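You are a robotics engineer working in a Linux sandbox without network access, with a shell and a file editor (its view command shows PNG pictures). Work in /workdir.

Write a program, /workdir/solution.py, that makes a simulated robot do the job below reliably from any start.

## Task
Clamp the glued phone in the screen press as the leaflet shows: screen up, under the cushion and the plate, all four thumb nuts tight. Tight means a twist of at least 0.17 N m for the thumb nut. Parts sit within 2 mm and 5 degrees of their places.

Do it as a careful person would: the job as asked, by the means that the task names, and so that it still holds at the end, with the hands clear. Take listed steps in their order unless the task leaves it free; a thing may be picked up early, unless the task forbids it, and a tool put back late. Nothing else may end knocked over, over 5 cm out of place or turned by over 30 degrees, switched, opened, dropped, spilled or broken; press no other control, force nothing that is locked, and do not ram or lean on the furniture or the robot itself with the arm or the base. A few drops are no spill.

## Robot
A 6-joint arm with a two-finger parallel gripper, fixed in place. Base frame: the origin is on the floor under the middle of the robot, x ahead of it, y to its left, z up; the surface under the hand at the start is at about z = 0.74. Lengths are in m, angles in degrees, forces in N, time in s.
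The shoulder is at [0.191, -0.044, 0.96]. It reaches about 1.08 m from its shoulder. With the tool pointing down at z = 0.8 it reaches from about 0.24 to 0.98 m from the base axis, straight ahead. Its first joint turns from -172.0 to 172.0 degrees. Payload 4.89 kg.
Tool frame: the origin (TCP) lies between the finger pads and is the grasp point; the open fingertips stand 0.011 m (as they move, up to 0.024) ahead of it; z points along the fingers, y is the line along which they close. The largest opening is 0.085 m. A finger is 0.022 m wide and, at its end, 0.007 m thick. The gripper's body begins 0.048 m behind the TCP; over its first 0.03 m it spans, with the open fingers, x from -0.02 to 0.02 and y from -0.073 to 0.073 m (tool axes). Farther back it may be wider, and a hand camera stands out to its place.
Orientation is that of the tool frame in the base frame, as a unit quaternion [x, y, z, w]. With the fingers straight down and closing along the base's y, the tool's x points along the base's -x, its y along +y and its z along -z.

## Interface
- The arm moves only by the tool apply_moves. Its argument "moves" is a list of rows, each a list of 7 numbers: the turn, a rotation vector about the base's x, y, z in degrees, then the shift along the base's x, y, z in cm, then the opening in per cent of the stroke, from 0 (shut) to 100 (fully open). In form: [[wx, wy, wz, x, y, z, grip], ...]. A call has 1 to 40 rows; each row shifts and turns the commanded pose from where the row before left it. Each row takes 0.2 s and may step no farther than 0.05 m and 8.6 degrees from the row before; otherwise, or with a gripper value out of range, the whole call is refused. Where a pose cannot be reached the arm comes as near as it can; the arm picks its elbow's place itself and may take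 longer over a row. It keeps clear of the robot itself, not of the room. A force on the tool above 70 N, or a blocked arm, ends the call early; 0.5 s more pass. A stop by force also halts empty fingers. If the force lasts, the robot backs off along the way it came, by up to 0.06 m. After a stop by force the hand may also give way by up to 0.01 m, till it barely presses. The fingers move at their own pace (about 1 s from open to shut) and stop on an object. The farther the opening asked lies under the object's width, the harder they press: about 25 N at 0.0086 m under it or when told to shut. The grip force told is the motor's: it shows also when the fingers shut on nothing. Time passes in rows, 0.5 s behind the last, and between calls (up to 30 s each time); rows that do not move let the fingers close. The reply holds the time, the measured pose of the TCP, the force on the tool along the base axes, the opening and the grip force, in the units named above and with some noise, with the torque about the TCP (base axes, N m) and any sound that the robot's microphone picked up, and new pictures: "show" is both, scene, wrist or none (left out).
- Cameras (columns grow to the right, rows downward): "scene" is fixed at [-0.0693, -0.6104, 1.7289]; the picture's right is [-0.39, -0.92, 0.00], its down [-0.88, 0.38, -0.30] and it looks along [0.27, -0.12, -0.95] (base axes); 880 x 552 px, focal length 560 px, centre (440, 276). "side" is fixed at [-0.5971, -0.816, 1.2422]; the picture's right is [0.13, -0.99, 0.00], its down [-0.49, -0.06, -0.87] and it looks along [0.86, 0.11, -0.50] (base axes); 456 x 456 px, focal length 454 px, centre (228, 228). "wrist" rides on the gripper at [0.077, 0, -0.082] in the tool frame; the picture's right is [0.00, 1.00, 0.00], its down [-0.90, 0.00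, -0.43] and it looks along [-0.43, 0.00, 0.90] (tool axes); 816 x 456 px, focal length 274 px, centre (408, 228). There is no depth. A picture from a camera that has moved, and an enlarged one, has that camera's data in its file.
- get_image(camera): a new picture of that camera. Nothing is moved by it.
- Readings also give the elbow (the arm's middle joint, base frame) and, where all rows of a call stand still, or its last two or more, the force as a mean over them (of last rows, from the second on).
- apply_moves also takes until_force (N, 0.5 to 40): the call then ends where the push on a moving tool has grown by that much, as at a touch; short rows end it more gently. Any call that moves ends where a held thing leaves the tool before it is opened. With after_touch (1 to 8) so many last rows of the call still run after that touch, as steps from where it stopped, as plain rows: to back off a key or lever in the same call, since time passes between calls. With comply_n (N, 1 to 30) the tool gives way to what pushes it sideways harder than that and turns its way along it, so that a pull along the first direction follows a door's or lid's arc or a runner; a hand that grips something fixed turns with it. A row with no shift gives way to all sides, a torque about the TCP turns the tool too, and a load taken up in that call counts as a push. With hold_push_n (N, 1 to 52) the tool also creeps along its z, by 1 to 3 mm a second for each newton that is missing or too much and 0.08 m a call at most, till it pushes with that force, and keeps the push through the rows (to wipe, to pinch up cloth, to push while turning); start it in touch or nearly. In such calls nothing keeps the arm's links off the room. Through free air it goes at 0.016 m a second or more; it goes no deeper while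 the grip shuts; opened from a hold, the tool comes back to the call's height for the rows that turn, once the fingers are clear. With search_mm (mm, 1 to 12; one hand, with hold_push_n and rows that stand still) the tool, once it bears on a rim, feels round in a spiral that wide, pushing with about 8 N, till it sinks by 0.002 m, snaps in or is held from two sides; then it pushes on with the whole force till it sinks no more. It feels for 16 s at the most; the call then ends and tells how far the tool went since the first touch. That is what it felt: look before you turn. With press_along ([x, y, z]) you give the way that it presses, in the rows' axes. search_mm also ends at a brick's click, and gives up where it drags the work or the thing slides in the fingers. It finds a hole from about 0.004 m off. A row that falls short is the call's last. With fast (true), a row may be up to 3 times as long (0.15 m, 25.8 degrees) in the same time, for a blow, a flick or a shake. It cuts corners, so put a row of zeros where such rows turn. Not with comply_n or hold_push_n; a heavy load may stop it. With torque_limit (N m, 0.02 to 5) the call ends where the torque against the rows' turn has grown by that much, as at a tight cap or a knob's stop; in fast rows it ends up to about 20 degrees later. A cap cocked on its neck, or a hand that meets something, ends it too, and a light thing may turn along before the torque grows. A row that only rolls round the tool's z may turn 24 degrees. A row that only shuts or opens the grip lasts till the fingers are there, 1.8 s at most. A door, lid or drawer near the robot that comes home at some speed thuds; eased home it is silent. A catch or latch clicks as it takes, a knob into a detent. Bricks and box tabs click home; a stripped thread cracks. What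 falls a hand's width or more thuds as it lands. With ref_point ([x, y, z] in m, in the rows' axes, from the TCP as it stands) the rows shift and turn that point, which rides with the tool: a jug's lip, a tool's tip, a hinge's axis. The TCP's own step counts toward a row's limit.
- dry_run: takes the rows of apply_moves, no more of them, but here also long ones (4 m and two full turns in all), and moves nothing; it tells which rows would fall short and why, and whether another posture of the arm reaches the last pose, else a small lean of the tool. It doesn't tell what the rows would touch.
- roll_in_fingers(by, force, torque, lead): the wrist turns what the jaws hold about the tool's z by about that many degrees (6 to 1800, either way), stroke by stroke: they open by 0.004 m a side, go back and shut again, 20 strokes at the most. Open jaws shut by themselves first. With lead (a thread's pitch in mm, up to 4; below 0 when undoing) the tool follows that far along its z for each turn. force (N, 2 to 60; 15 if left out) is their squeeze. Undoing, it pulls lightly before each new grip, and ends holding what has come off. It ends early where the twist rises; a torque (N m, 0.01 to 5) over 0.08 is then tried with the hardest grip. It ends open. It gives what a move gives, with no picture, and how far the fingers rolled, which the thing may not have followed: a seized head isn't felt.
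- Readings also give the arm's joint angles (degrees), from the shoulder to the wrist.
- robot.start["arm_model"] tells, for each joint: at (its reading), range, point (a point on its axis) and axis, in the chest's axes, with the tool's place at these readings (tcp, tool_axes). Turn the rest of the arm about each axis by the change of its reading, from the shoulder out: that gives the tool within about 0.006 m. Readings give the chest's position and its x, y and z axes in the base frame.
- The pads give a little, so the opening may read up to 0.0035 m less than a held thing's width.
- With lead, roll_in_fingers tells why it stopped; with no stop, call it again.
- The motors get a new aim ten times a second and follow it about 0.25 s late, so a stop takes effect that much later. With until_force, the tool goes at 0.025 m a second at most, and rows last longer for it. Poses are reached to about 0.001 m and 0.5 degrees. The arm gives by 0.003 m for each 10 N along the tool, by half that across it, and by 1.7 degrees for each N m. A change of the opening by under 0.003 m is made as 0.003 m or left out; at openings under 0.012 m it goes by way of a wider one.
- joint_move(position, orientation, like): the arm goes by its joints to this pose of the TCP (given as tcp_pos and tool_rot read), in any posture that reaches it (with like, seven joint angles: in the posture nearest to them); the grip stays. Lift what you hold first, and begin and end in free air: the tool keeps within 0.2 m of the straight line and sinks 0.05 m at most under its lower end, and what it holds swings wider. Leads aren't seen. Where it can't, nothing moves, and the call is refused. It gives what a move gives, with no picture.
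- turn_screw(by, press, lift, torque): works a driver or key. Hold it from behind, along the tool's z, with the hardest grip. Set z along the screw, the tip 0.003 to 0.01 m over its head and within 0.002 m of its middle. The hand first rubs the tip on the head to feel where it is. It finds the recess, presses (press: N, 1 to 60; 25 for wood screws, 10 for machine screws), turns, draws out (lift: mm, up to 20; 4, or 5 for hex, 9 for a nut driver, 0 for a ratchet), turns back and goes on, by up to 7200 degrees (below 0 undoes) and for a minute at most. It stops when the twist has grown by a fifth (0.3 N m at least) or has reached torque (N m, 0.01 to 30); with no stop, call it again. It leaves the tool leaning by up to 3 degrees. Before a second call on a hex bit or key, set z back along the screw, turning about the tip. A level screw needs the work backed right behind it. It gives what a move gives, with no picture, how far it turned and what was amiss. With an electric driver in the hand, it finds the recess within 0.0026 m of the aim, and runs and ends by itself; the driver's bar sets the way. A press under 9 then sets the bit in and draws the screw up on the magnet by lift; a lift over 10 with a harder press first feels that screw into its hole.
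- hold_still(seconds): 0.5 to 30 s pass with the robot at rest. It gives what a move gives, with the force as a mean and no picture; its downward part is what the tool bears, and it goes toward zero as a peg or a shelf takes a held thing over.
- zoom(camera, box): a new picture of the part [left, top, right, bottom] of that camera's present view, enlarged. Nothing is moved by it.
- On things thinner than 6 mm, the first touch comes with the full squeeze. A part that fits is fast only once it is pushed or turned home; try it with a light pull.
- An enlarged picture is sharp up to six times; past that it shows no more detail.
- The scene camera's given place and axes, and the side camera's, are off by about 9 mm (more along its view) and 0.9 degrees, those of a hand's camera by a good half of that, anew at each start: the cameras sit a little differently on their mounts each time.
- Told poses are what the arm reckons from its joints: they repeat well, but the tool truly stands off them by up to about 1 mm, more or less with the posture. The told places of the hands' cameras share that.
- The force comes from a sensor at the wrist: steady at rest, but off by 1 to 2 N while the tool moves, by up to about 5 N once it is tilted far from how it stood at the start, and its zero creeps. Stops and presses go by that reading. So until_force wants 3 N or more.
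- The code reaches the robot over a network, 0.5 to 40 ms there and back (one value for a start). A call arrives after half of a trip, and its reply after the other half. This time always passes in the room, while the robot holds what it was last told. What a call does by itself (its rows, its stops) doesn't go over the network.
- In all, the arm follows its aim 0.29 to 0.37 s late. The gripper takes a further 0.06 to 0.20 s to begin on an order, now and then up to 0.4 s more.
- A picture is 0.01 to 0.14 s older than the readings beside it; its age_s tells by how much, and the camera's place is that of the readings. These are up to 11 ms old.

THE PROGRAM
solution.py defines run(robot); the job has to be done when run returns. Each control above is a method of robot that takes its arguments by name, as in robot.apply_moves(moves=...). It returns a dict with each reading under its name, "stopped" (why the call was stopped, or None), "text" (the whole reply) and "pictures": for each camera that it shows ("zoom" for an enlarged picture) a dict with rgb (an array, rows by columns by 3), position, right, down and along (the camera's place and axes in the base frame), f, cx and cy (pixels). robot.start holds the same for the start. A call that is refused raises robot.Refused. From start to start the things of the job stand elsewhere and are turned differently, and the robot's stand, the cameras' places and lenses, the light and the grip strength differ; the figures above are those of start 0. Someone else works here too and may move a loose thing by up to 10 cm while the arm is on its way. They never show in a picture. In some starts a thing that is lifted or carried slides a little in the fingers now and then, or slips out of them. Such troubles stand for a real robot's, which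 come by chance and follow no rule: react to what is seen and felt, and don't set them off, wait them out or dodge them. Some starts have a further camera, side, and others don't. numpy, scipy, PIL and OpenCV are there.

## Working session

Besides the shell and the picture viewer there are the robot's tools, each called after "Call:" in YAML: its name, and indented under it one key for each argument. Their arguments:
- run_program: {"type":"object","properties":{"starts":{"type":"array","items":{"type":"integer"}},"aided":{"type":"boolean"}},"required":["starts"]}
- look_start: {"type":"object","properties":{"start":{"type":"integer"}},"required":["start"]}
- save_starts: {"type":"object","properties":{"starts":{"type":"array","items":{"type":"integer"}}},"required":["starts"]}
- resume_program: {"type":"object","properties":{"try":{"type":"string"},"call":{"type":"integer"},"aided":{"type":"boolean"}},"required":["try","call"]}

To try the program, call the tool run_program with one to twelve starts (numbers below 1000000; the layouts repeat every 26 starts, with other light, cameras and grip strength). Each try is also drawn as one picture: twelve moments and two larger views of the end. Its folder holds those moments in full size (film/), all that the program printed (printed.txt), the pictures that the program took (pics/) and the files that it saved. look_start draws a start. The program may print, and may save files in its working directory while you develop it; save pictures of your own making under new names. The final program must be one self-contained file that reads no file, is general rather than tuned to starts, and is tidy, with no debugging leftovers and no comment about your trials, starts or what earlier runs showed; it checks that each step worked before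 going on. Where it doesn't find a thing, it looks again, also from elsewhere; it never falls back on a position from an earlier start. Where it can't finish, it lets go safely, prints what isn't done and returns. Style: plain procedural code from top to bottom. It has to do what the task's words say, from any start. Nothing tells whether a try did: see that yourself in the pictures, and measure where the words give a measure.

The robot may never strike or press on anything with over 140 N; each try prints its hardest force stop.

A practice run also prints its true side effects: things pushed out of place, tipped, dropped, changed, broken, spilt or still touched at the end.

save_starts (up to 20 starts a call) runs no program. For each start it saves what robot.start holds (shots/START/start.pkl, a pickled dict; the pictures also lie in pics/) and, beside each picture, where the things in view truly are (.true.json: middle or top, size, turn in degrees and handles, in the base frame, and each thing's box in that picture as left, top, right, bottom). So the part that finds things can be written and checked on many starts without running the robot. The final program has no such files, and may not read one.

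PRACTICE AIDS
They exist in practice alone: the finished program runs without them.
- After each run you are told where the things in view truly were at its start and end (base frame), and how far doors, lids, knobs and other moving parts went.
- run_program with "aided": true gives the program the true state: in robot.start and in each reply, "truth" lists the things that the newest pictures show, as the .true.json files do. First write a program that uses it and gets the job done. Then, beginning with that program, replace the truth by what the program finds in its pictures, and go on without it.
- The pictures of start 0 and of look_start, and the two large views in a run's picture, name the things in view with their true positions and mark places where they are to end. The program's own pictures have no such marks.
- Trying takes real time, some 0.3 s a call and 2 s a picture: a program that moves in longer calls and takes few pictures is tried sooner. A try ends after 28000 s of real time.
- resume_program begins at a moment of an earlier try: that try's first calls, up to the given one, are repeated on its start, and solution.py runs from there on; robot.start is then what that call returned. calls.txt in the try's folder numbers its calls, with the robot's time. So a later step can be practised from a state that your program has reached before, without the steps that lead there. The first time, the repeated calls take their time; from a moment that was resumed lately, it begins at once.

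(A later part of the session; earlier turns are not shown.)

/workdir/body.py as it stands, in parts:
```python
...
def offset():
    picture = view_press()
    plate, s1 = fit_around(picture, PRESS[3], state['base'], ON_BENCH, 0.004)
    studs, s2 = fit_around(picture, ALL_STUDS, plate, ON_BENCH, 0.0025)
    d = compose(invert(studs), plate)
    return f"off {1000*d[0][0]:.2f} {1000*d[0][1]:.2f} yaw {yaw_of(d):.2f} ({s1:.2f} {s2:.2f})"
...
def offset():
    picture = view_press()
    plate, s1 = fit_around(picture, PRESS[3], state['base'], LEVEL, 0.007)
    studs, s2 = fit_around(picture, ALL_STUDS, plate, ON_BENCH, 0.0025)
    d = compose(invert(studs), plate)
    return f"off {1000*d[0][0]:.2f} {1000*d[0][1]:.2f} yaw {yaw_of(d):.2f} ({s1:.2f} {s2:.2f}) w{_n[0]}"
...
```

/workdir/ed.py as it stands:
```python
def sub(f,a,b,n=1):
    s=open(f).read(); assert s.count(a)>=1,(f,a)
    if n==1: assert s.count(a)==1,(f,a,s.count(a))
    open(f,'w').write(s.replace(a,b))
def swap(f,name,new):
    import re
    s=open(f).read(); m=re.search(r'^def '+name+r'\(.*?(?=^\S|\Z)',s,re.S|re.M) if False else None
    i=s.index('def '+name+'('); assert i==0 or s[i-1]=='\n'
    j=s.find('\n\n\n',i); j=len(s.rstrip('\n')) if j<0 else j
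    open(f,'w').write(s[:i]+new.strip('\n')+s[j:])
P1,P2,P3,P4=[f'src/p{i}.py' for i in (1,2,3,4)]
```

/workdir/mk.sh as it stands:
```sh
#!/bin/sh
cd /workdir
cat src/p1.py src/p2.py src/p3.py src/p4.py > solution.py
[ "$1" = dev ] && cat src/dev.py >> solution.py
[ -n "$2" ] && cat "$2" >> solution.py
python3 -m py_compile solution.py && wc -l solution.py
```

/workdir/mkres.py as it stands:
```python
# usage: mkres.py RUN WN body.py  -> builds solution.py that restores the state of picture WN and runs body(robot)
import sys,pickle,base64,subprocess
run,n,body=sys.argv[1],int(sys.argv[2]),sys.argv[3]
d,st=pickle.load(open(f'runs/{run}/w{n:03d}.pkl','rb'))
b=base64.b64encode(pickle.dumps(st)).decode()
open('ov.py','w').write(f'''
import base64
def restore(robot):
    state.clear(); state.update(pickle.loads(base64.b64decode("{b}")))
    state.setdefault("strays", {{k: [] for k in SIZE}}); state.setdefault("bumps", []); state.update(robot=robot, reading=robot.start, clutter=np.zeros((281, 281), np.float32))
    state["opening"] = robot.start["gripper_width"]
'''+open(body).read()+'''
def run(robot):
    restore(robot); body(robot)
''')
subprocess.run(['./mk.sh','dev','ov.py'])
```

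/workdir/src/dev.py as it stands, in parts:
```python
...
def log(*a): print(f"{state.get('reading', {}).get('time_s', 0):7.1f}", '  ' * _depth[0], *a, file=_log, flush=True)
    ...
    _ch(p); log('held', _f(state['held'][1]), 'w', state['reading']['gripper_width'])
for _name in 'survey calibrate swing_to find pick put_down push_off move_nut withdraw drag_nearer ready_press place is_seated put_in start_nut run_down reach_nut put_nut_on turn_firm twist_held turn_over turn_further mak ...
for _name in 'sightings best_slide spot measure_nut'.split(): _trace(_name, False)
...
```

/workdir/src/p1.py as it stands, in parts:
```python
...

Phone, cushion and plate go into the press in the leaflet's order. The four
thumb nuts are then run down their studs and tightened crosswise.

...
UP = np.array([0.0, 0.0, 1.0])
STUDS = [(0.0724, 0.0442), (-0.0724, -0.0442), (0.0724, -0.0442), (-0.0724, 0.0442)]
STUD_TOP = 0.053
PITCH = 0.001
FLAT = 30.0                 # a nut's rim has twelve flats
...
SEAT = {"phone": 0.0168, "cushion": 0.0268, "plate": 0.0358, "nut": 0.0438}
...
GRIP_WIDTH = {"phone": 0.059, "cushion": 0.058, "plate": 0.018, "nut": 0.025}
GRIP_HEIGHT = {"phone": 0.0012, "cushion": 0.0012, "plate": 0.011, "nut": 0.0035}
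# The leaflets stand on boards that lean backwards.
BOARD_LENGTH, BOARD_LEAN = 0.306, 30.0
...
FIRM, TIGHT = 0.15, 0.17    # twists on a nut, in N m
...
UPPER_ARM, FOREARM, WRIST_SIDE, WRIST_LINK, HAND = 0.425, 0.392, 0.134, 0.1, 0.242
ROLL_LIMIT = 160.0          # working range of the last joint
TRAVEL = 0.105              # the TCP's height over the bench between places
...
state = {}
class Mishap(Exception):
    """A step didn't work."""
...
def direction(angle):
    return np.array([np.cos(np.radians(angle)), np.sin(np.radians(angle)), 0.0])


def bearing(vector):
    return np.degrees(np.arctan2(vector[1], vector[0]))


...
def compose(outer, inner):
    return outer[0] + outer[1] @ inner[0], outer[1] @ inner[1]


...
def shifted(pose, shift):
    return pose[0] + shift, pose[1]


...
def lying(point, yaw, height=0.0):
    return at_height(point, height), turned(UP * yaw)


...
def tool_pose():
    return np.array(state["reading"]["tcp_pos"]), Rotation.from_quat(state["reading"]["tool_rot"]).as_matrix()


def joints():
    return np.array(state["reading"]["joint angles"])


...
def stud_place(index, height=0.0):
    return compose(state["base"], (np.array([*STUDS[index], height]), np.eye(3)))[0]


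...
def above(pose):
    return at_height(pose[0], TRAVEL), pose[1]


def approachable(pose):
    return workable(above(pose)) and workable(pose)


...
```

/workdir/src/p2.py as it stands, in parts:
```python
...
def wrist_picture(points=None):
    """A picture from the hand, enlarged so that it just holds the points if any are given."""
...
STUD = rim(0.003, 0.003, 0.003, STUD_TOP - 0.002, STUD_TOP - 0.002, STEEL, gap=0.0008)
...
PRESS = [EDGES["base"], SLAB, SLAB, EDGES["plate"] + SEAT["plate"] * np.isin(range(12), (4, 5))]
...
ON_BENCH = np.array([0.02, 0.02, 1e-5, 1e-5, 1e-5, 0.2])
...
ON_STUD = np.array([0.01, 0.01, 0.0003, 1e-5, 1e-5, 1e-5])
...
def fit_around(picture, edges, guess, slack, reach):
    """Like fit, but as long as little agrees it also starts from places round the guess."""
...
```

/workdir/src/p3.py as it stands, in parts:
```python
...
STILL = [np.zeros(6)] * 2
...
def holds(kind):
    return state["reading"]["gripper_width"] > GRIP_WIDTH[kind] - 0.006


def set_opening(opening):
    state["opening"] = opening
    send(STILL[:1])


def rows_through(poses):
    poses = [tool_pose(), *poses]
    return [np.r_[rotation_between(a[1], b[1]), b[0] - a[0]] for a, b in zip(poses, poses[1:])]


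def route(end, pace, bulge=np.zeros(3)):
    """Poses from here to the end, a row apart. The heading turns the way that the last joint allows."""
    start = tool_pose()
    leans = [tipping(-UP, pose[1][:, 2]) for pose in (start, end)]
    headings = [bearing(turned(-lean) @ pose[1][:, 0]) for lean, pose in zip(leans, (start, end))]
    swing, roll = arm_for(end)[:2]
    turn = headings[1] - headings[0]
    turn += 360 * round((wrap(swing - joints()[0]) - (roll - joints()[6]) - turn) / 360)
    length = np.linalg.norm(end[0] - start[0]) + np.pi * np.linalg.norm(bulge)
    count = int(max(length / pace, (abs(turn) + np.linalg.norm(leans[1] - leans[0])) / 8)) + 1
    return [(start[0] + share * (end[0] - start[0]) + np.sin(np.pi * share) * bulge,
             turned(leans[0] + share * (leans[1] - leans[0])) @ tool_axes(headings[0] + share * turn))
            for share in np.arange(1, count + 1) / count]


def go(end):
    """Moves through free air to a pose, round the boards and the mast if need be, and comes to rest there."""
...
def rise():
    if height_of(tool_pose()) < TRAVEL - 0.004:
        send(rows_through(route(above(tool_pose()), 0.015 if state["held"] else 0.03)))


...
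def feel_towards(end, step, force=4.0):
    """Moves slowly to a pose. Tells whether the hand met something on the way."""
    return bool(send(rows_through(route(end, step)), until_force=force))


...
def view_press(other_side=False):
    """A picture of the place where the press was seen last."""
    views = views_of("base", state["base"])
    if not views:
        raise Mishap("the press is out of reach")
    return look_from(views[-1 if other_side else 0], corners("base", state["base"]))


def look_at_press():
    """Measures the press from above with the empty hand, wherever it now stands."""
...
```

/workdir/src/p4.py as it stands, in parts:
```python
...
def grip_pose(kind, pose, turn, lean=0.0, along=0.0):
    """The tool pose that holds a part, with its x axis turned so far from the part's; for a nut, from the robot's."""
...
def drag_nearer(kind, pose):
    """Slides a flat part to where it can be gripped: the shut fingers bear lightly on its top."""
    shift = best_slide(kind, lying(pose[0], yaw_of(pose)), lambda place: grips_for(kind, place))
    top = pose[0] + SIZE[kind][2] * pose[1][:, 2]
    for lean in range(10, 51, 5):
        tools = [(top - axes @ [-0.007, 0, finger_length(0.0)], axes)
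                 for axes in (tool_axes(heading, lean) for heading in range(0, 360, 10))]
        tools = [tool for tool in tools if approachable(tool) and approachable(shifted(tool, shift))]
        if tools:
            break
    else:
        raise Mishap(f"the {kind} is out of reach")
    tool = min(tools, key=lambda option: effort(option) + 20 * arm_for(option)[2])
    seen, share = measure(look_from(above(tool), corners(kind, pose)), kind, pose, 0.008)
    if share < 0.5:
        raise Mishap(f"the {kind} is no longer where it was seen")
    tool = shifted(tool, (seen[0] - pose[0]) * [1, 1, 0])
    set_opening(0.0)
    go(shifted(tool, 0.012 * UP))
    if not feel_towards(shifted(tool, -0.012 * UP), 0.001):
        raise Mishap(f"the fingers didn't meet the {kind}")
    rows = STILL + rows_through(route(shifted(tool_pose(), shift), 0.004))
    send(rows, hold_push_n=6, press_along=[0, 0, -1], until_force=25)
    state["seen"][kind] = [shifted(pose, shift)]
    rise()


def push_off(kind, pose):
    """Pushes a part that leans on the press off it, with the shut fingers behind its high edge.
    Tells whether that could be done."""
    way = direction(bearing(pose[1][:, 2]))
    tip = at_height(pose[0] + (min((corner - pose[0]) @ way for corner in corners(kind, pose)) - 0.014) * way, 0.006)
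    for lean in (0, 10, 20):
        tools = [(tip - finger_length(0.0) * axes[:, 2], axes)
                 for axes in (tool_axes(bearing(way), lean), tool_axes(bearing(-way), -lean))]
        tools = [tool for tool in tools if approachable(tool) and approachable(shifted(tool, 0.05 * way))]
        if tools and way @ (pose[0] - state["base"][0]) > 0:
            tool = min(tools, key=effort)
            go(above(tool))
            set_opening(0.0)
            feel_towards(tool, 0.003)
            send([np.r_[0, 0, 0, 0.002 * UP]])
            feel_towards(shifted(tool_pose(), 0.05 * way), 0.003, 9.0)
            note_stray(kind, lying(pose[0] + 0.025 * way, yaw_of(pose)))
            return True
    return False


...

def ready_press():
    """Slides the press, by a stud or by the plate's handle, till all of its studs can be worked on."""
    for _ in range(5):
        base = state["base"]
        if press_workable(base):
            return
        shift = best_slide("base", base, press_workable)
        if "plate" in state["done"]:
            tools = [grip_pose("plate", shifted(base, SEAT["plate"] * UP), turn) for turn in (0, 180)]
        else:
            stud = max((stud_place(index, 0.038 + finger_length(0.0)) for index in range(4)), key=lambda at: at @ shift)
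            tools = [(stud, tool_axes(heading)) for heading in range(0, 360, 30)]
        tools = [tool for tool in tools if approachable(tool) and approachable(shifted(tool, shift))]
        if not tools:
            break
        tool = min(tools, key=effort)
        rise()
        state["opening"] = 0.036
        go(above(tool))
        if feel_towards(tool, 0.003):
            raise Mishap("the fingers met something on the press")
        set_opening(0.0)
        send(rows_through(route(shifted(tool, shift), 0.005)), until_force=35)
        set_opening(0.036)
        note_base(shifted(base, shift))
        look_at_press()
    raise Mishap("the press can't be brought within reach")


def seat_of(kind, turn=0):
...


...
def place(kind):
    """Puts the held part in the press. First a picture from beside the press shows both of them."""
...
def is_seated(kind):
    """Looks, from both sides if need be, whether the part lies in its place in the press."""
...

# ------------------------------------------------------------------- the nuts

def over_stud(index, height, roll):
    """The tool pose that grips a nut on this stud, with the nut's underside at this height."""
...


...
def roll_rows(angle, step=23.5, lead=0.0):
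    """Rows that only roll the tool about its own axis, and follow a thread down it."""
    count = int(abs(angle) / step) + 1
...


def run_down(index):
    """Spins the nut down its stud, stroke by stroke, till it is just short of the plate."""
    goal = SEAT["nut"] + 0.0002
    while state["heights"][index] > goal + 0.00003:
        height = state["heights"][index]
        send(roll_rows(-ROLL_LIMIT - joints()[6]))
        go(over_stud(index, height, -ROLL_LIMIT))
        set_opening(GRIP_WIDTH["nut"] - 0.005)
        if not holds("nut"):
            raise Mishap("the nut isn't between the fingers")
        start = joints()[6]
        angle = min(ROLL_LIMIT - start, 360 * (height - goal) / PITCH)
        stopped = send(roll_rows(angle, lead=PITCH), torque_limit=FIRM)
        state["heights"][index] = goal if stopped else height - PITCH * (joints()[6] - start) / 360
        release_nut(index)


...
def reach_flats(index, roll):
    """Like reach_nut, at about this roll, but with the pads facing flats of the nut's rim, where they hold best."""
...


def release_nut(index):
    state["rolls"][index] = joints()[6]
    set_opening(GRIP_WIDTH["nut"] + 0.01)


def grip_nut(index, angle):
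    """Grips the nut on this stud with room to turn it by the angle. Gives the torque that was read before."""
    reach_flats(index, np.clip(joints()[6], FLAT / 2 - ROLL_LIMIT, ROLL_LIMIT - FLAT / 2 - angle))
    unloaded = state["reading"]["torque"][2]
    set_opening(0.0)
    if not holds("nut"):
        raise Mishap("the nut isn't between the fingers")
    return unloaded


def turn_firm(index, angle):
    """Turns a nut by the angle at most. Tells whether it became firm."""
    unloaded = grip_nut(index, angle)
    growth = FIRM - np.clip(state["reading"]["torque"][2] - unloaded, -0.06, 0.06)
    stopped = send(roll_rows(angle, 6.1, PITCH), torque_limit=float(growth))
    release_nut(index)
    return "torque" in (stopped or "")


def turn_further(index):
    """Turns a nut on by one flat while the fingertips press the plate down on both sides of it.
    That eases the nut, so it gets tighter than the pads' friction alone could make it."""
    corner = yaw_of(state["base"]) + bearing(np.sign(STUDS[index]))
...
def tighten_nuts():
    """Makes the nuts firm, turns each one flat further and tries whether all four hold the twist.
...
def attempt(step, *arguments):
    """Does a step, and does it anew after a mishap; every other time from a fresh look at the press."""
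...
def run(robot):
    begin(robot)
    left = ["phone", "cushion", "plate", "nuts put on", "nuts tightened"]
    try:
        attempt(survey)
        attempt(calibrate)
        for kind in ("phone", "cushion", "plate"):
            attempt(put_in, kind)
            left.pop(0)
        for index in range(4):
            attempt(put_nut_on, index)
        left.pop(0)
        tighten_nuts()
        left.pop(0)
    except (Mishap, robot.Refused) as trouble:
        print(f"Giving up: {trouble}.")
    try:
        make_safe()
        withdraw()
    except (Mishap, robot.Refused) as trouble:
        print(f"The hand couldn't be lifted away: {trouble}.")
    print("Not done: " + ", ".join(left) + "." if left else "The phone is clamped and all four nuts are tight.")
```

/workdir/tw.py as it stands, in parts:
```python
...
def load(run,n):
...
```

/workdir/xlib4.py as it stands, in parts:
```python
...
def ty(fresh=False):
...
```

```bash
cd /workdir && cat > e_t.py <<'EOF'
exec(open('ed.py').read())
sub(P1, '''ROLL_LIMIT = 160.0 ''', '''STIFFNESS = 3500.0          # of the arm and the pads against a push from the side, in N/m
ROLL_LIMIT = 160.0 ''')
sub(P4, '''def ready_press():''', '''def grip_press(tools):
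    """Shuts the fingers on a stud or the plate's handle, at the easiest of these poses.
    Gives that pose and the force that was read before."""
    if not tools:
        raise Mishap("the press is out of reach")
    tool = min(tools, key=effort)
    rise()
    state["opening"] = PRESS_OPENING
    go(above(tool))
    if feel_towards(tool, 0.003):
        raise Mishap("the fingers met something on the press")
    unloaded = np.array(state["reading"]["contact_force"])
    set_opening(0.0)
    return tool, unloaded


def ready_press():''')
sub(P4, '''        tools = [tool for tool in tools if approachable(tool) and approachable(shifted(tool, shift))]
        if not tools:
            break
        tool = min(tools, key=effort)
        rise()
        state["opening"] = 0.036
        go(above(tool))
        if feel_towards(tool, 0.003):
            raise Mishap("the fingers met something on the press")
        set_opening(0.0)
        send(rows_through(route(shifted(tool, shift), 0.005)), until_force=35)
        set_opening(0.036)
''', '''        tool, _ = grip_press([tool for tool in tools if approachable(tool) and approachable(shifted(tool, shift))])
        send(rows_through(route(shifted(tool, shift), 0.005)), until_force=35)
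        set_opening(PRESS_OPENING)
''')
sub(P1, '''# The leaflets stand''', '''PRESS_OPENING = 0.036       # the fingers' opening round a stud or the plate's handle
# The leaflets stand''')
swap(P4, 'run_down', '''
def release_nut(index):
    state["rolls"][index] = joints()[6]
    set_opening(GRIP_WIDTH["nut"] + 0.01)


def turn_nut(index, angle, step, **options):
    """Turns the gripped nut along its thread and lets go of it. Gives why the turn ended early, if it did."""
    start = joints()[6]
    stopped = send(roll_rows(angle, step, PITCH), **options)
    state["heights"][index] -= PITCH * (joints()[6] - start) / 360
    release_nut(index)
    return stopped


def run_down(index):
    """Spins the nut down its stud, stroke by stroke, till it is just short of its seat or meets something hard."""
    goal, stopped = SEAT["nut"] + 0.0002, None
    while state["heights"][index] > goal + 0.00003 and not stopped:
        left = 360 * (state["heights"][index] - goal) / PITCH
        send(roll_rows(-ROLL_LIMIT - joints()[6]))
        go(over_stud(index, state["heights"][index], -ROLL_LIMIT))
        set_opening(GRIP_WIDTH["nut"] - 0.005)
        if not holds("nut"):
            raise Mishap("the nut isn't between the fingers")
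        stopped = turn_nut(index, min(ROLL_LIMIT - joints()[6], left), 23.5 if left > 360 else 8, torque_limit=FIRM)
''')
sub(P4, '''def release_nut(index):
    state["rolls"][index] = joints()[6]
    set_opening(GRIP_WIDTH["nut"] + 0.01)


def grip_nut''', '''def grip_nut''')
sub(P4, '''    reach_flats(index, np.clip(joints()[6], FLAT / 2 - ROLL_LIMIT, ROLL_LIMIT - FLAT / 2 - angle))
''', '''    limit = ROLL_LIMIT - FLAT / 2
    reach_flats(index, np.clip(joints()[6], -limit - min(angle, 0), limit - max(angle, 0)))
''')
sub(P4, '''    stopped = send(roll_rows(angle, 6.1, PITCH), torque_limit=float(growth))
    release_nut(index)
    return "torque" in (stopped or "")
''', '''    return "torque" in (turn_nut(index, angle, 6.1, torque_limit=float(growth)) or "")


def loosen(index):
    """Turns a nut back till it is clear of the plate."""
    grip_nut(index, -7 * FLAT)
    turn_nut(index, -7 * FLAT, 8)


def centre_plate():
    """Takes the loose plate by its handle, feels for the studs on all sides and leaves it midway between them."""
    studs = np.array(state["studs"])
    seat = lying(studs.mean(0), bearing(np.sign(STUDS)[:, 0] @ studs), SEAT["plate"])
    tool, unloaded = grip_press(list(filter(approachable, (grip_pose("plate", seat, turn) for turn in (0, 180)))))
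    for axis in seat[1].T[:2]:
        pushes = []
        for sign in (1, -1):
            send(rows_through(route(shifted(tool, sign * 0.0025 * axis), 0.001)) + STILL)
            pushes.append((state["reading"]["contact_force"] - unloaded) @ axis)
        tool = shifted(tool, np.mean(pushes) / STIFFNESS * axis)
    # Ever smaller circles bring it to the middle, where friction would leave it short of there.
    send(rows_through([shifted(tool, 0.0015 * (1 - angle / 720) * direction(angle)) for angle in range(0, 721, 45)]))
    set_opening(PRESS_OPENING)


def bed_plate():
    """Tells whether the nuts press the plate into the cushion. A plate that touches a stud can catch on it,
    and a nut is then firm too early. If so, all four are loosened, and run down again on the centred plate."""
    for tries in range(5):
        if tries:
            print("Mishap: a nut is firm too early, so the plate is set anew.")
            for index in range(4):
                attempt(loosen, index)
            attempt(centre_plate)
            for index in range(4):
                attempt(put_nut_on, index)
        if not any(attempt(turn_firm, index, FLAT) for index in range(4)):
            return True
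    return False
''')
sub(P4, '''    left = ["phone", "cushion", "plate", "nuts put on", "nuts tightened"]''', '''    left = ["phone", "cushion", "plate", "nuts put on", "plate pressed into the cushion", "nuts tightened"]''')
sub(P4, '''            attempt(put_in, kind)
            left.pop(0)''', '''            attempt(put_in, kind)
            left.remove(kind)''')
sub(P4, '''        left.pop(0)
        tighten_nuts()
        left.pop(0)''', '''        left.remove("nuts put on")
        if bed_plate():
            left.remove("plate pressed into the cushion")
        tighten_nuts()
        left.remove("nuts tightened")''')
EOF
python3 e_t.py
cat xlib5.py > body.py; cat >> body.py <<'EOF'
_s3 = send; _F = []
def send(rows, **o):
    r = _s3(rows, **o); _F.append((np.array(state['reading']['contact_force']), tool_pose()[0])); return r
def body(robot):
    state['opening'] = 0.0
    place('plate'); is_seated('plate'); state['done'].append('plate')
    seat = seat_of('plate'); tool = min([grip_pose('plate', seat, t) for t in (0, 180)], key=effort)
    rng = np.random.default_rng(1); base = state['base']
    for dx, dy in ((0, 3), (0, -3), (3, 0), (-3, 0), (3, 3), (-3, -3), (3, -3), (-3, 3), (0, 0), (0, -3), (0, 3), (-3, 0)):
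        state['opening'] = 0.04; go(above(tool)); go(tool); set_opening(0.0)
        send(rows_through(route(shifted(tool, seat[1] @ [dx / 1000, dy / 1000, 0]), 0.001)) + STILL)
        set_opening(0.04); o = offset()
        bias = rng.normal(0, 0.0006, 3) * [1, 1, 0]
        state['studs'] = [stud_place(i) + bias + rng.normal(0, 0.0003, 3) for i in range(4)]
        centre_plate()
        log('EXP', dx, dy, o[:26], 'bias', np.round(1000 * bias @ seat[1], 1)[:2], '->', offset()[:26], ' '.join(str(np.round(f @ seat[1], 1)[:2]) for f, p in _F[-8:-3]))
EOF
python3 mkres.py 042_start157 20 body.py
```

```text
1850 solution.py
```

Call:
resume_program:
  try: "042_start157"
  call: 88

```text
start 157: the program ran to its end; ended at 615 s after 249 calls; force stops 0; side effects: none; picture: runs/051_start157/film.png
truly, at the start (base frame, m): press base middle [0.111, -0.688, 0.767], turned 65.0 degrees; glued phone middle [-0.06, -0.835, 0.745], turned -102.0 degrees; press cushion middle [0.095, -0.94, 0.744], turned -154.0 degrees; press plate middle [0.221, -0.475, 0.756], turned 173.0 degrees; thumb nut middle [0.181, -0.821, 0.747], turned 16.0 degrees; thumb nut middle [0.341, -0.713, 0.747], turned -130.0 degrees; thumb nut middle [0.27, -0.819, 0.747], turned 62.0 degrees; thumb nut middle [0.312, -0.852, 0.747], turned 48.0 degrees
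truly, at the end (base frame, m): press base middle [0.112, -0.689, 0.767], turned 65.0 degrees; glued phone middle [0.113, -0.689, 0.762], turned -115.0 degrees; press cushion middle [0.113, -0.69, 0.771], turned -115.0 degrees; press plate middle [0.111, -0.69, 0.792], turned -115.0 degrees; thumb nut middle [0.181, -0.821, 0.747], turned 16.0 degrees; thumb nut middle [0.341, -0.713, 0.747], turned -130.0 degrees; thumb nut middle [0.27, -0.819, 0.747], turned 62.0 degrees; thumb nut middle [0.312, -0.852, 0.747], turned 48.0 degrees; leaflet middle [0.361, -1.043, 0.873], turned -139.0 degrees; new keypad middle [0.451, -0.437, 0.757], turned -135.0 degrees; small parts mat middle [0.481, -0.466, 0.746], turned -135.0 degrees
```

```bash
cd /workdir && cp final_0610.py solution.py; grep EXP runs/051_start157/log.txt | tr -d "'" | cut -c1-190
```

```text
  237.6  EXP 0 3 off 0.76 1.81 yaw 0.71 (1. bias [0.5 0. ] -> off -0.21 -0.30 yaw 0.39 ( [-5.4  0.1] [-0.4  0. ] [ 0.3 -4.2] [5.2 3. ] [0.8 2.6]
  270.9  EXP 0 -3 off -1.34 -0.66 yaw 0.04 ( bias [ 0.2 -0.3] -> off -0.31 -0.18 yaw 0.55 ( [-6.4 -0.2] [2.2 0.5] [ 4.6 -1.8] [8.  4.3] [8.2 3.4]
  305.1  EXP 3 0 off 0.07 -0.54 yaw 0.00 (0 bias [-0.1 -1.4] -> off 0.59 -0.06 yaw 0.64 (1 [-7.4  5. ] [ 0.4 10.5] [2.7 7.9] [ 6.6 15.9] [6.1 8.3]
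  339.5  EXP -3 0 off -0.52 -0.20 yaw -0.27  bias [ 0. -0.] -> off -0.54 -0.28 yaw -0.17  [-6.2  0.3] [ 2.8 -0.3] [ 4.  -6.6] [8.  2.4] [6.4 2.3]
  374.4  EXP 3 3 off 1.24 0.22 yaw -0.40 (0 bias [0.2 0. ] -> off -0.26 1.23 yaw 0.60 (0 [-8.8  0.1] [-2.1 -0.2] [ 2.9 -4.4] [5.2 0.4] [4.8 0.5]
  410.1  EXP -3 -3 off -0.62 -0.29 yaw -0.29  bias [ 0.  -0.6] -> off -1.38 -0.02 yaw 0.23 ( [-2.8  0.7] [7.1 0.5] [ 5.5 -4.2] [5.  2.6] [5.2 2.9]
  443.3  EXP 3 -3 off 0.26 -0.14 yaw 0.04 (0 bias [ 0.4 -0.4] -> off -0.42 -0.11 yaw 0.47 ( [-10.   -3.2] [-0.7 -2.3] [ 4.1 -6.5] [4.  1.2] [3.8 2.8]
  479.4  EXP -3 3 off -0.38 0.18 yaw -0.44 ( bias [-0.4 -0.4] -> off -0.03 -1.05 yaw -0.57  [-4.9 -0.1] [4.2 0.5] [ 3.3 -5.4] [4.6 2.8] [4.8 3.2]
  512.9  EXP 0 0 off -0.13 0.36 yaw -0.31 ( bias [-0.4 -1.2] -> off -0.13 -1.20 yaw -0.33  [-5.5  0.3] [5.4 0.4] [ 3.6 -2.7] [2.  4.2] [2.  2.7]
  546.8  EXP 0 -3 off -0.33 0.07 yaw 0.57 (0 bias [-0.4  0.4] -> off -0.35 -0.48 yaw -0.45  [-2.2  0.3] [5.5 0.3] [ 4.3 -7.6] [ 3.7 -0.1] [5.3 3. ]
  580.6  EXP 0 3 off -0.18 0.21 yaw -0.38 ( bias [-0.1 -0.6] -> off -0.34 0.20 yaw 0.61 (0 [-0.1 -0.4] [6.8 0.1] [ 4.5 -4.1] [2.2 2.5] [2.1 1.9]
  614.6  EXP -3 0 off -0.19 -0.07 yaw -0.43  bias [1.2 0.1] -> off -0.41 0.39 yaw -0.29 ( [-4.2 -3.4] [ 3.9 -0.8] [ 2.8 -8.4] [ 6.1 -2.7] [ 7.4 -0.2]
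```

```bash
cd /workdir && cat > e_t.py <<'EOF'
exec(open('ed.py').read())
swap(P4, 'centre_plate', '''
def centre_plate():
    """Takes the loose plate by its handle, feels for the studs on all sides and leaves it midway between them."""
    studs = np.array(state["studs"])
    seat = lying(studs.mean(0), bearing(np.sign(STUDS)[:, 0] @ studs), SEAT["plate"])
    _, unloaded = grip_press(list(filter(approachable, (grip_pose("plate", seat, turn) for turn in (0, 180)))))
    for axis in seat[1].T[:2]:
        pushes = []
        for length in (0.0025, -0.005):
            send(shift_rows([length * axis]) + STILL)
            pushes.append((state["reading"]["contact_force"] - unloaded) @ axis)
        send(shift_rows([(0.0025 + np.mean(pushes) / STIFFNESS) * axis]))
    # Ever smaller circles bring it to the middle, where friction would leave it short of there.
    send(shift_rows([0.0015 * (1 - angle / 720) * direction(angle) for angle in range(0, 721, 45)]))
    set_opening(PRESS_OPENING)
''')
sub(P3, '''def route(end''', '''def shift_rows(offsets):
    """Rows through these offsets from the pose that was last asked for, which a blocked hand stands short of."""
    return [np.r_[0, 0, 0, step] for step in np.diff([np.zeros(3), *offsets], axis=0)]


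def route(end''')
sub(P4, "send([np.r_[0, 0, 0, 0.002 * UP]])", "send(shift_rows([0.002 * UP]))")
EOF
python3 e_t.py
cat >> xlib5.py <<'EOF'
def offset():
    plate, s1 = fit_around(view_press(), PRESS[3], state['base'], ON_BENCH, 0.004)
    ds = []
    for x, y in STUDS:
        g = compose(plate, (np.array([x, y, 0]), np.eye(3)))
        s, share = fit_around(wrist_picture([g[0] + STUD_TOP * UP]), STUD, g, ON_STUD * [1, 1, 0.03, 1, 1, 1], 0.0025)
        ds.append(1000 * ((g[0] - s[0]) @ plate[1])[:2] if share > 0.5 else [np.nan] * 2)
    d = np.array(ds); sx = np.sign(STUDS)[:, 0]
    return f"x {np.nanmean(d[:, 0]):5.2f} y+ {np.nanmean(d[sx > 0, 1]):5.2f} y- {np.nanmean(d[sx < 0, 1]):5.2f}"
EOF
python3 - <<'EOF'
s=open('body.py').read(); s=s[s.index('_s3 = send'):]
s=s.replace("o[:26]","o").replace("offset()[:26]","offset()").replace("_F[-8:-3]","FF").replace("        centre_plate()\n","        _F.clear(); centre_plate(); FF = [_F[k] for k in (-8, -7, -5, -4, -2)]\n").replace(", (0, -3), (0, 3), (-3, 0))", ")")
open('body.py','w').write(open('xlib5.py').read()+s)
EOF
python3 mkres.py 042_start157 20 body.py
```

```text
1864 solution.py
```

Call:
resume_program:
  try: "042_start157"
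  call: 88

```text
start 157: the program ran to its end; ended at 511 s after 279 calls; force stops 0; side effects: none; picture: runs/052_start157/film.png
truly, at the start (base frame, m): press base middle [0.111, -0.688, 0.767], turned 65.0 degrees; glued phone middle [-0.06, -0.835, 0.745], turned -102.0 degrees; press cushion middle [0.095, -0.94, 0.744], turned -154.0 degrees; press plate middle [0.221, -0.475, 0.756], turned 173.0 degrees; thumb nut middle [0.181, -0.821, 0.747], turned 16.0 degrees; thumb nut middle [0.341, -0.713, 0.747], turned -130.0 degrees; thumb nut middle [0.27, -0.819, 0.747], turned 62.0 degrees; thumb nut middle [0.312, -0.852, 0.747], turned 48.0 degrees
truly, at the end (base frame, m): press base middle [0.112, -0.688, 0.767], turned 65.0 degrees; glued phone middle [0.112, -0.688, 0.762], turned -115.0 degrees; press cushion middle [0.112, -0.688, 0.771], turned -115.0 degrees; press plate middle [0.112, -0.688, 0.792], turned -115.0 degrees; thumb nut middle [0.181, -0.821, 0.747], turned 16.0 degrees; thumb nut middle [0.341, -0.713, 0.747], turned -130.0 degrees; thumb nut middle [0.27, -0.819, 0.747], turned 62.0 degrees; thumb nut middle [0.312, -0.852, 0.747], turned 48.0 degrees; leaflet middle [0.361, -1.043, 0.873], turned -139.0 degrees; new keypad middle [0.451, -0.437, 0.757], turned -135.0 degrees; small parts mat middle [0.481, -0.466, 0.746], turned -135.0 degrees
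```

```bash
cd /workdir && cp final_0610.py solution.py; grep EXP runs/052_start157/log.txt | tr -d "'" | cut -c10-190
```

```text
EXP 0 3 x  1.05 y+  1.54 y-  0.72 bias [0.5 0. ] -> x  1.15 y+ -0.02 y- -0.13 [-7.   0.5] [4.7 3. ] [-0.7 -2.7] [-0.8  6.1] [-0.3  0.2]
EXP 0 -3 x  1.13 y+ -1.51 y- -0.82 bias [ 0.2 -0.3] -> x  0.94 y+  0.16 y-  0.36 [-6.6 -2.7] [ 3.7 -0.1] [-0.5 -3.4] [-0.7  5.5] [ 0.2 -0.5]
EXP 3 0 x  1.10 y+ -0.41 y- -0.77 bias [-0.1 -1.4] -> x  0.77 y+ -0.36 y- -0.69 [-8.   2.6] [4.8 5.3] [ 1.4 -1.2] [ 0.4 10.5] [-0.  -0.2]
EXP -3 0 x -0.32 y+ -0.30 y- -0.60 bias [ 0. -0.] -> x  0.07 y+ -0.06 y-  0.02 [-2.6  0.9] [8.5 2.9] [ 0.8 -1.9] [2.4 5.5] [1.6 0.6]
EXP 3 3 x  1.15 y+  0.83 y-  0.85 bias [0.2 0. ] -> x  0.82 y+ -0.23 y-  0.13 [-8.4  0.3] [ 2.7 -0.4] [ 1.4 -2.4] [2. 6.] [-0.2  0.4]
EXP -3 -3 x -0.42 y+ -0.45 y- -0.83 bias [ 0.  -0.6] -> x -0.22 y+  0.22 y-  0.24 [-4.4  1.1] [7.5 3.6] [ 1.7 -0.6] [1.3 8.6] [1.2 0.5]
EXP 3 -3 x  0.87 y+ -0.39 y- -0.96 bias [ 0.4 -0.4] -> x  0.87 y+ -0.02 y- -0.04 [-5.6  1.5] [ 2.9 -0.2] [-0.7 -3.4] [-0.   6.2] [0.6 0.5]
EXP -3 3 x -0.45 y+  0.70 y-  0.76 bias [-0.4 -0.4] -> x -0.01 y+ -0.31 y- -0.81 [-3.2  1.1] [8.2 2.8] [ 0.  -3.1] [0.5 6.1] [-0.6  1.4]
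EXP 0 0 x -0.89 y+ -0.35 y- -0.88 bias [-0.4 -1.2] -> x  0.67 y+  0.92 y-  0.18 [-2.7  3.2] [8.5 2.4] [ 0.6 -1.7] [3.4 9.8] [0.6 0.3]
```

```bash
cd /workdir && cat > e_t.py <<'EOF'
exec(open('ed.py').read())
sub(P1, "STIFFNESS = 3500.0 ", "STIFFNESS = 3000.0 ")
sub(P4, '''    for axis in seat[1].T[:2]:
        pushes = []''', '''    send(shift_rows([0.0009 * UP]))    # the hand takes its weight off the cushion
    for axis in seat[1].T[:2]:
        pushes = []''')
EOF
python3 e_t.py; sed -i 's/((0, 3), (0, -3), (3, 0), (-3, 0), (3, 3), (-3, -3), (3, -3), (-3, 3), (0, 0))/((0, 3), (0, -3), (3, 0), (-3, 0), (3, 3), (-3, -3), (-3, 3))/; s/np.round(f @ seat\[1\], 1)\[:2\]/np.round(f @ seat[1], 1)/' body.py; python3 mkres.py 042_start157 20 body.py
```

```text
1865 solution.py
```

Call:
resume_program:
  try: "042_start157"
  call: 88

```text
start 157: the program ran to its end; ended at 457 s after 226 calls; force stops 0; side effects: none; picture: runs/053_start157/film.png
truly, at the start (base frame, m): press base middle [0.111, -0.688, 0.767], turned 65.0 degrees; glued phone middle [-0.06, -0.835, 0.745], turned -102.0 degrees; press cushion middle [0.095, -0.94, 0.744], turned -154.0 degrees; press plate middle [0.221, -0.475, 0.756], turned 173.0 degrees; thumb nut middle [0.181, -0.821, 0.747], turned 16.0 degrees; thumb nut middle [0.341, -0.713, 0.747], turned -130.0 degrees; thumb nut middle [0.27, -0.819, 0.747], turned 62.0 degrees; thumb nut middle [0.312, -0.852, 0.747], turned 48.0 degrees
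truly, at the end (base frame, m): press base middle [0.112, -0.688, 0.767], turned 65.0 degrees; glued phone middle [0.112, -0.688, 0.762], turned -115.0 degrees; press cushion middle [0.111, -0.689, 0.771], turned -115.0 degrees; press plate middle [0.111, -0.688, 0.792], turned -115.0 degrees; thumb nut middle [0.181, -0.821, 0.747], turned 16.0 degrees; thumb nut middle [0.341, -0.713, 0.747], turned -130.0 degrees; thumb nut middle [0.27, -0.819, 0.747], turned 62.0 degrees; thumb nut middle [0.312, -0.852, 0.747], turned 48.0 degrees; leaflet middle [0.361, -1.043, 0.873], turned -139.0 degrees; new keypad middle [0.451, -0.437, 0.757], turned -135.0 degrees; small parts mat middle [0.481, -0.466, 0.746], turned -135.0 degrees
```

```bash
cd /workdir && cp final_0610.py solution.py; grep EXP runs/053_start157/log.txt | tr -d "'" | cut -c10-200
```

```text
EXP 0 3 x  1.21 y+  0.83 y-  0.75 bias [0.5 0. ] -> x  0.30 y+  1.42 y- -0.25 [-8.5 -0.4 -0.5] [ 0.8 -0.7  0.1] [ 0.2 -2.6 -0.1] [ 1.5  5.2 -0.3] [ 0.2 -0.6 -0.3]
EXP 0 -3 x -0.43 y+ -0.45 y- -1.10 bias [ 0.2 -0.3] -> x  0.47 y+  1.31 y-  0.30 [-4.4  0.9  0. ] [5.9 2.6 0.4] [ 0.6 -1.  -0.3] [ 0.   8.3 -0.2] [ 0.1 -0.3  0.4]
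EXP 3 0 x  1.22 y+ -0.55 y- -0.67 bias [-0.1 -1.4] -> x  0.83 y+ -0.49 y- -1.03 [-8.1  4.9  0. ] [5.4 5.2 1.1] [ 0.4 -0.5  0. ] [-0.2 10.9  0.1] [ 1.   0.3 -0.1]
EXP -3 0 x -1.16 y+ -0.20 y- -1.04 bias [ 0. -0.] -> x -0.74 y+  1.16 y- -1.07 [-5.1  0.7 -0.2] [5.8 3.8 0.2] [ 0.  -1.5 -0.2] [2.5 8.2 0.4] [-0.2 -0.1 -0.2]
EXP 3 3 x  1.11 y+  0.22 y- -0.07 bias [0.2 0. ] -> x  0.47 y+  1.33 y-  0.10 [-7.8 -0.4 -0.1] [ 1.2  1.1 -0.2] [-0.4 -2.8 -0.4] [2.1 6.4 0.2] [-0.1 -0.2  0. ]
EXP -3 -3 x -0.36 y+ -0.49 y- -0.73 bias [ 0.  -0.6] -> x  0.27 y+ -0.01 y- -0.28 [-3.3  0.2 -0.7] [ 8.1  3.3 -0.5] [ 0.7 -0.3 -0.5] [-0.4  5.9 -0.1] [ 0.  -0.1 -0.2]
EXP -3 3 x -0.38 y+ -0.06 y- -0.48 bias [ 0.4 -0.4] -> x -0.58 y+  1.27 y- -0.21 [-1.6  0.7  0.5] [ 9.7  1.1 -0.2] [-0.8 -4.1  0.1] [ 2.   6.3 -0.6] [ 0.9  0.3 -0.1]
```

```bash
cd /workdir && cat > e_t.py <<'EOF'
exec(open('ed.py').read())
sub(P1, "STIFFNESS = 3000.0          # of the arm and the pads against a push from the side, in N/m\n", "")
sub(P3, '''def shift_rows(offsets):
    """Rows through these offsets from the pose that was last asked for, which a blocked hand stands short of."""
    return [np.r_[0, 0, 0, step] for step in np.diff([np.zeros(3), *offsets], axis=0)]
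''', '''def load():
    """The torque and the force on the tool, in the order of a row."""
    return np.r_[state["reading"]["torque"], state["reading"]["contact_force"]]
''')
sub(P4, "send(shift_rows([0.002 * UP]))", "send([np.r_[0, 0, 0, 0.002 * UP]])")
sub(P4, '''unloaded = np.array(state["reading"]["contact_force"])''', "unloaded = load()")
sub(P4, "Gives that pose and the force that was read before.", "Gives that pose and the load that was read before.")
swap(P4, 'centre_plate', '''
def centre_plate():
    """Takes the loose plate by its handle and rocks it against the studs: along, across and round.
    The loads at the two ends of each swing tell where the middle of its play is."""
    studs = np.array(state["studs"])
    seat = lying(studs.mean(0), bearing(np.sign(STUDS)[:, 0] @ studs), SEAT["plate"])
    _, unloaded = grip_press(list(filter(approachable, (grip_pose("plate", seat, turn) for turn in (0, 180)))))
    send([np.r_[0, 0, 0, 0.0009 * UP]])    # the hand takes its weight off the cushion
    for swing in [np.r_[0, 0, 0, 0.0025 * axis] for axis in seat[1].T[:2]] + [np.r_[2 * UP, 0, 0, 0]]:
        ends = []
        for times in (1, -2):
            send([times * swing] + STILL)
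            ends.append(abs((load() - unloaded) @ swing))
        send([(1 + 0.6 * (ends[1] - ends[0]) / max(sum(ends), 1e-6)) * swing])
    set_opening(PRESS_OPENING)
''')
EOF
python3 e_t.py; python3 - <<'EOF'
s=open('body.py').read()
s=s.replace("_F.append((np.array(state['reading']['contact_force']), tool_pose()[0]))","_F.append(load())").replace("for k in (-8, -7, -5, -4, -2)","for k in (-10, -9, -7, -6, -4, -3, -2)")
s=s.replace("str(np.round(f @ seat[1], 1)) for f, p in FF","'[%.1f %.1f %.2f]' % (*(f[3:] @ seat[1])[:2], f[2]) for f in FF")
open('body.py','w').write(s)
EOF
python3 mkres.py 042_start157 20 body.py
```

```text
1863 solution.py
```

Call:
resume_program:
  try: "042_start157"
  call: 88

```text
start 157: the program ran to its end; ended at 457 s after 240 calls; force stops 0; side effects: none; picture: runs/054_start157/film.png
truly, at the start (base frame, m): press base middle [0.111, -0.688, 0.767], turned 65.0 degrees; glued phone middle [-0.06, -0.835, 0.745], turned -102.0 degrees; press cushion middle [0.095, -0.94, 0.744], turned -154.0 degrees; press plate middle [0.221, -0.475, 0.756], turned 173.0 degrees; thumb nut middle [0.181, -0.821, 0.747], turned 16.0 degrees; thumb nut middle [0.341, -0.713, 0.747], turned -130.0 degrees; thumb nut middle [0.27, -0.819, 0.747], turned 62.0 degrees; thumb nut middle [0.312, -0.852, 0.747], turned 48.0 degrees
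truly, at the end (base frame, m): press base middle [0.112, -0.688, 0.767], turned 65.0 degrees; glued phone middle [0.112, -0.688, 0.762], turned -115.0 degrees; press cushion middle [0.112, -0.688, 0.771], turned -115.0 degrees; press plate middle [0.111, -0.689, 0.792], turned -115.0 degrees; thumb nut middle [0.181, -0.821, 0.747], turned 16.0 degrees; thumb nut middle [0.341, -0.713, 0.747], turned -130.0 degrees; thumb nut middle [0.27, -0.819, 0.747], turned 62.0 degrees; thumb nut middle [0.312, -0.852, 0.747], turned 48.0 degrees; leaflet middle [0.361, -1.043, 0.873], turned -139.0 degrees; new keypad middle [0.451, -0.437, 0.757], turned -135.0 degrees; small parts mat middle [0.481, -0.466, 0.746], turned -135.0 degrees
```

```bash
cd /workdir && cp final_0610.py solution.py; grep EXP runs/054_start157/log.txt | tr -d "'" | cut -c10-220
```

```text
EXP 0 3 x -0.16 y+ -0.17 y-  0.78 bias [0.5 0. ] -> x  0.76 y+  0.12 y- -0.24 [-2.9 0.2 0.08] [7.4 0.4 0.12] [0.1 -2.5 0.11] [1.1 5.2 0.18] [0.1 0.0 -0.45] [-0.3 0.5 0.73] [0.1 0.0 0.01]
EXP 0 -3 x  0.61 y+ -1.55 y- -0.75 bias [ 0.2 -0.3] -> x -0.70 y+  0.11 y- -0.78 [-3.8 0.4 0.09] [4.2 0.3 0.05] [0.7 -1.5 0.05] [1.5 5.5 0.15] [0.3 -0.1 -0.41] [0.8 0.7 0.69] [0.9 0.3 0.01]
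EXP 3 0 x  1.18 y+ -1.45 y- -0.67 bias [-0.1 -1.4] -> x -0.34 y+ -1.46 y- -1.20 [-7.3 2.0 0.08] [3.1 5.0 0.14] [-0.5 -0.3 0.00] [2.7 11.0 0.11] [0.2 3.0 -0.37] [1.0 4.0 0.71] [-0.7 1.3 -0.16]
EXP -3 0 x -0.29 y+ -0.09 y- -0.53 bias [ 0. -0.] -> x  0.06 y+  1.07 y- -0.30 [-4.0 -0.1 0.10] [8.1 1.9 0.11] [1.0 -1.4 0.07] [1.4 5.9 0.17] [0.8 -0.1 -0.43] [0.5 0.7 0.71] [0.5 -0.3 0.00]
EXP 3 3 x  1.26 y+  0.92 y-  0.86 bias [0.2 0. ] -> x  0.03 y+  1.11 y- -0.21 [-5.3 0.0 0.10] [1.0 -0.6 0.02] [0.0 -3.8 0.05] [0.3 3.9 0.10] [0.8 0.4 -0.56] [0.5 1.6 0.69] [0.5 0.2 0.01]
EXP -3 -3 x -0.37 y+ -0.25 y- -0.78 bias [ 0.  -0.6] -> x  0.36 y+  0.81 y- -0.82 [-3.8 3.5 0.02] [5.5 5.2 0.02] [0.3 -0.4 0.01] [0.8 10.2 0.07] [1.1 2.6 -0.43] [1.1 3.7 0.70] [-0.2 -0.1 0.00]
EXP -3 3 x -0.48 y+  0.40 y-  0.32 bias [ 0.4 -0.4] -> x -0.05 y+  0.97 y- -0.40 [-4.8 -0.2 0.01] [8.1 2.1 -0.07] [1.1 -1.6 -0.06] [1.8 5.4 0.01] [-0.1 -0.4 -0.54] [0.7 0.9 0.71] [0.6 0.2 0.00]
```

```bash
cd /workdir && cat > e_t.py <<'EOF'
exec(open('ed.py').read())
s = open(P4).read(); i = s.index('def centre_plate'); j = s.index('\n\n\n', i)
s = s[:i] + s[j + 3:]
new = '''def centre_plate():
    """Takes the loose plate by its handle and rocks it against the studs: along, across and round.
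    The loads at the two ends of each swing tell where the middle of its play is."""
    look_at_press()
    ready_press()
    seat = seat_of("plate")
    _, unloaded = grip_press(list(filter(approachable, (grip_pose("plate", seat, turn) for turn in (0, 180)))))
    send([np.r_[0, 0, 0, 0.0009 * UP]])    # the hand takes its weight off the cushion
    along, across = (np.r_[0, 0, 0, 0.0025 * axis] for axis in seat[1].T[:2])
    for swing in 2 * [across, along, np.r_[2 * UP, 0, 0, 0]]:
        ends = []
        for times in (1, -2):
            send([times * swing] + STILL)
            ends.append(abs((load() - unloaded) @ swing))
        send([(1 + 0.6 * (ends[1] - ends[0]) / max(sum(ends), 1e-6)) * swing])
    set_opening(PRESS_OPENING)


'''
k = s.index('# ------------------------------------------------------------------- the nuts')
open(P4, 'w').write(s[:k] + new + s[k:])
sub(P4, '''        for index in range(4):
            attempt(put_nut_on, index)
        left.remove''', '''        attempt(centre_plate)
        for index in range(4):
            attempt(put_nut_on, index)
        left.remove''')
sub(P1, '''Phone, cushion and plate go into the press in the leaflet's order. The four
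thumb nuts are then run down their studs and tightened crosswise.''', '''Phone, cushion and plate go into the press in the leaflet's order, and the
plate is centred on the studs. The four thumb nuts are then run down and
tightened crosswise.''')
sub('src/dev.py', 'turn_firm twist_held', 'turn_firm loosen centre_plate bed_plate twist_held')
EOF
python3 e_t.py; cat xlib4.py > ov.py; cat >> ov.py <<'EOF'
_cp, _bp, _lo, _once = centre_plate, bed_plate, loosen, []
_rng = np.random.default_rng()
def centre_plate():
    _cp(); log('CP end', np.round(load(), 2))
    if not _once:
        _once.append(1); d = [(0, 3), (0, -3), (3, 0), (-3, 0), (3, 3), (-3, -3), (3, -3), (-3, 3)][_rng.integers(8)]; w = _rng.choice([-1.2, 0, 0, 1.2])
        print('forced', d, w); set_opening(0.0)
        send([np.r_[0, 0, w, 0.0009 * UP + state['base'][1] @ [d[0] / 1000, d[1] / 1000, 0]]] + STILL)
        send([np.r_[0, 0, 0, -0.0012 * UP]] + STILL); set_opening(PRESS_OPENING)
def loosen(i):
    _lo(i); log(f'LO {i}        {ty()}')
def bed_plate():
    view_press(); ty(True); log('HEIGHTS', np.round((np.array(state['heights']) - 0.044) * 360000))
    return _bp()
EOF
./mk.sh dev ov.py; cp -r src src_bak_0820
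```

```text
1855 solution.py
```

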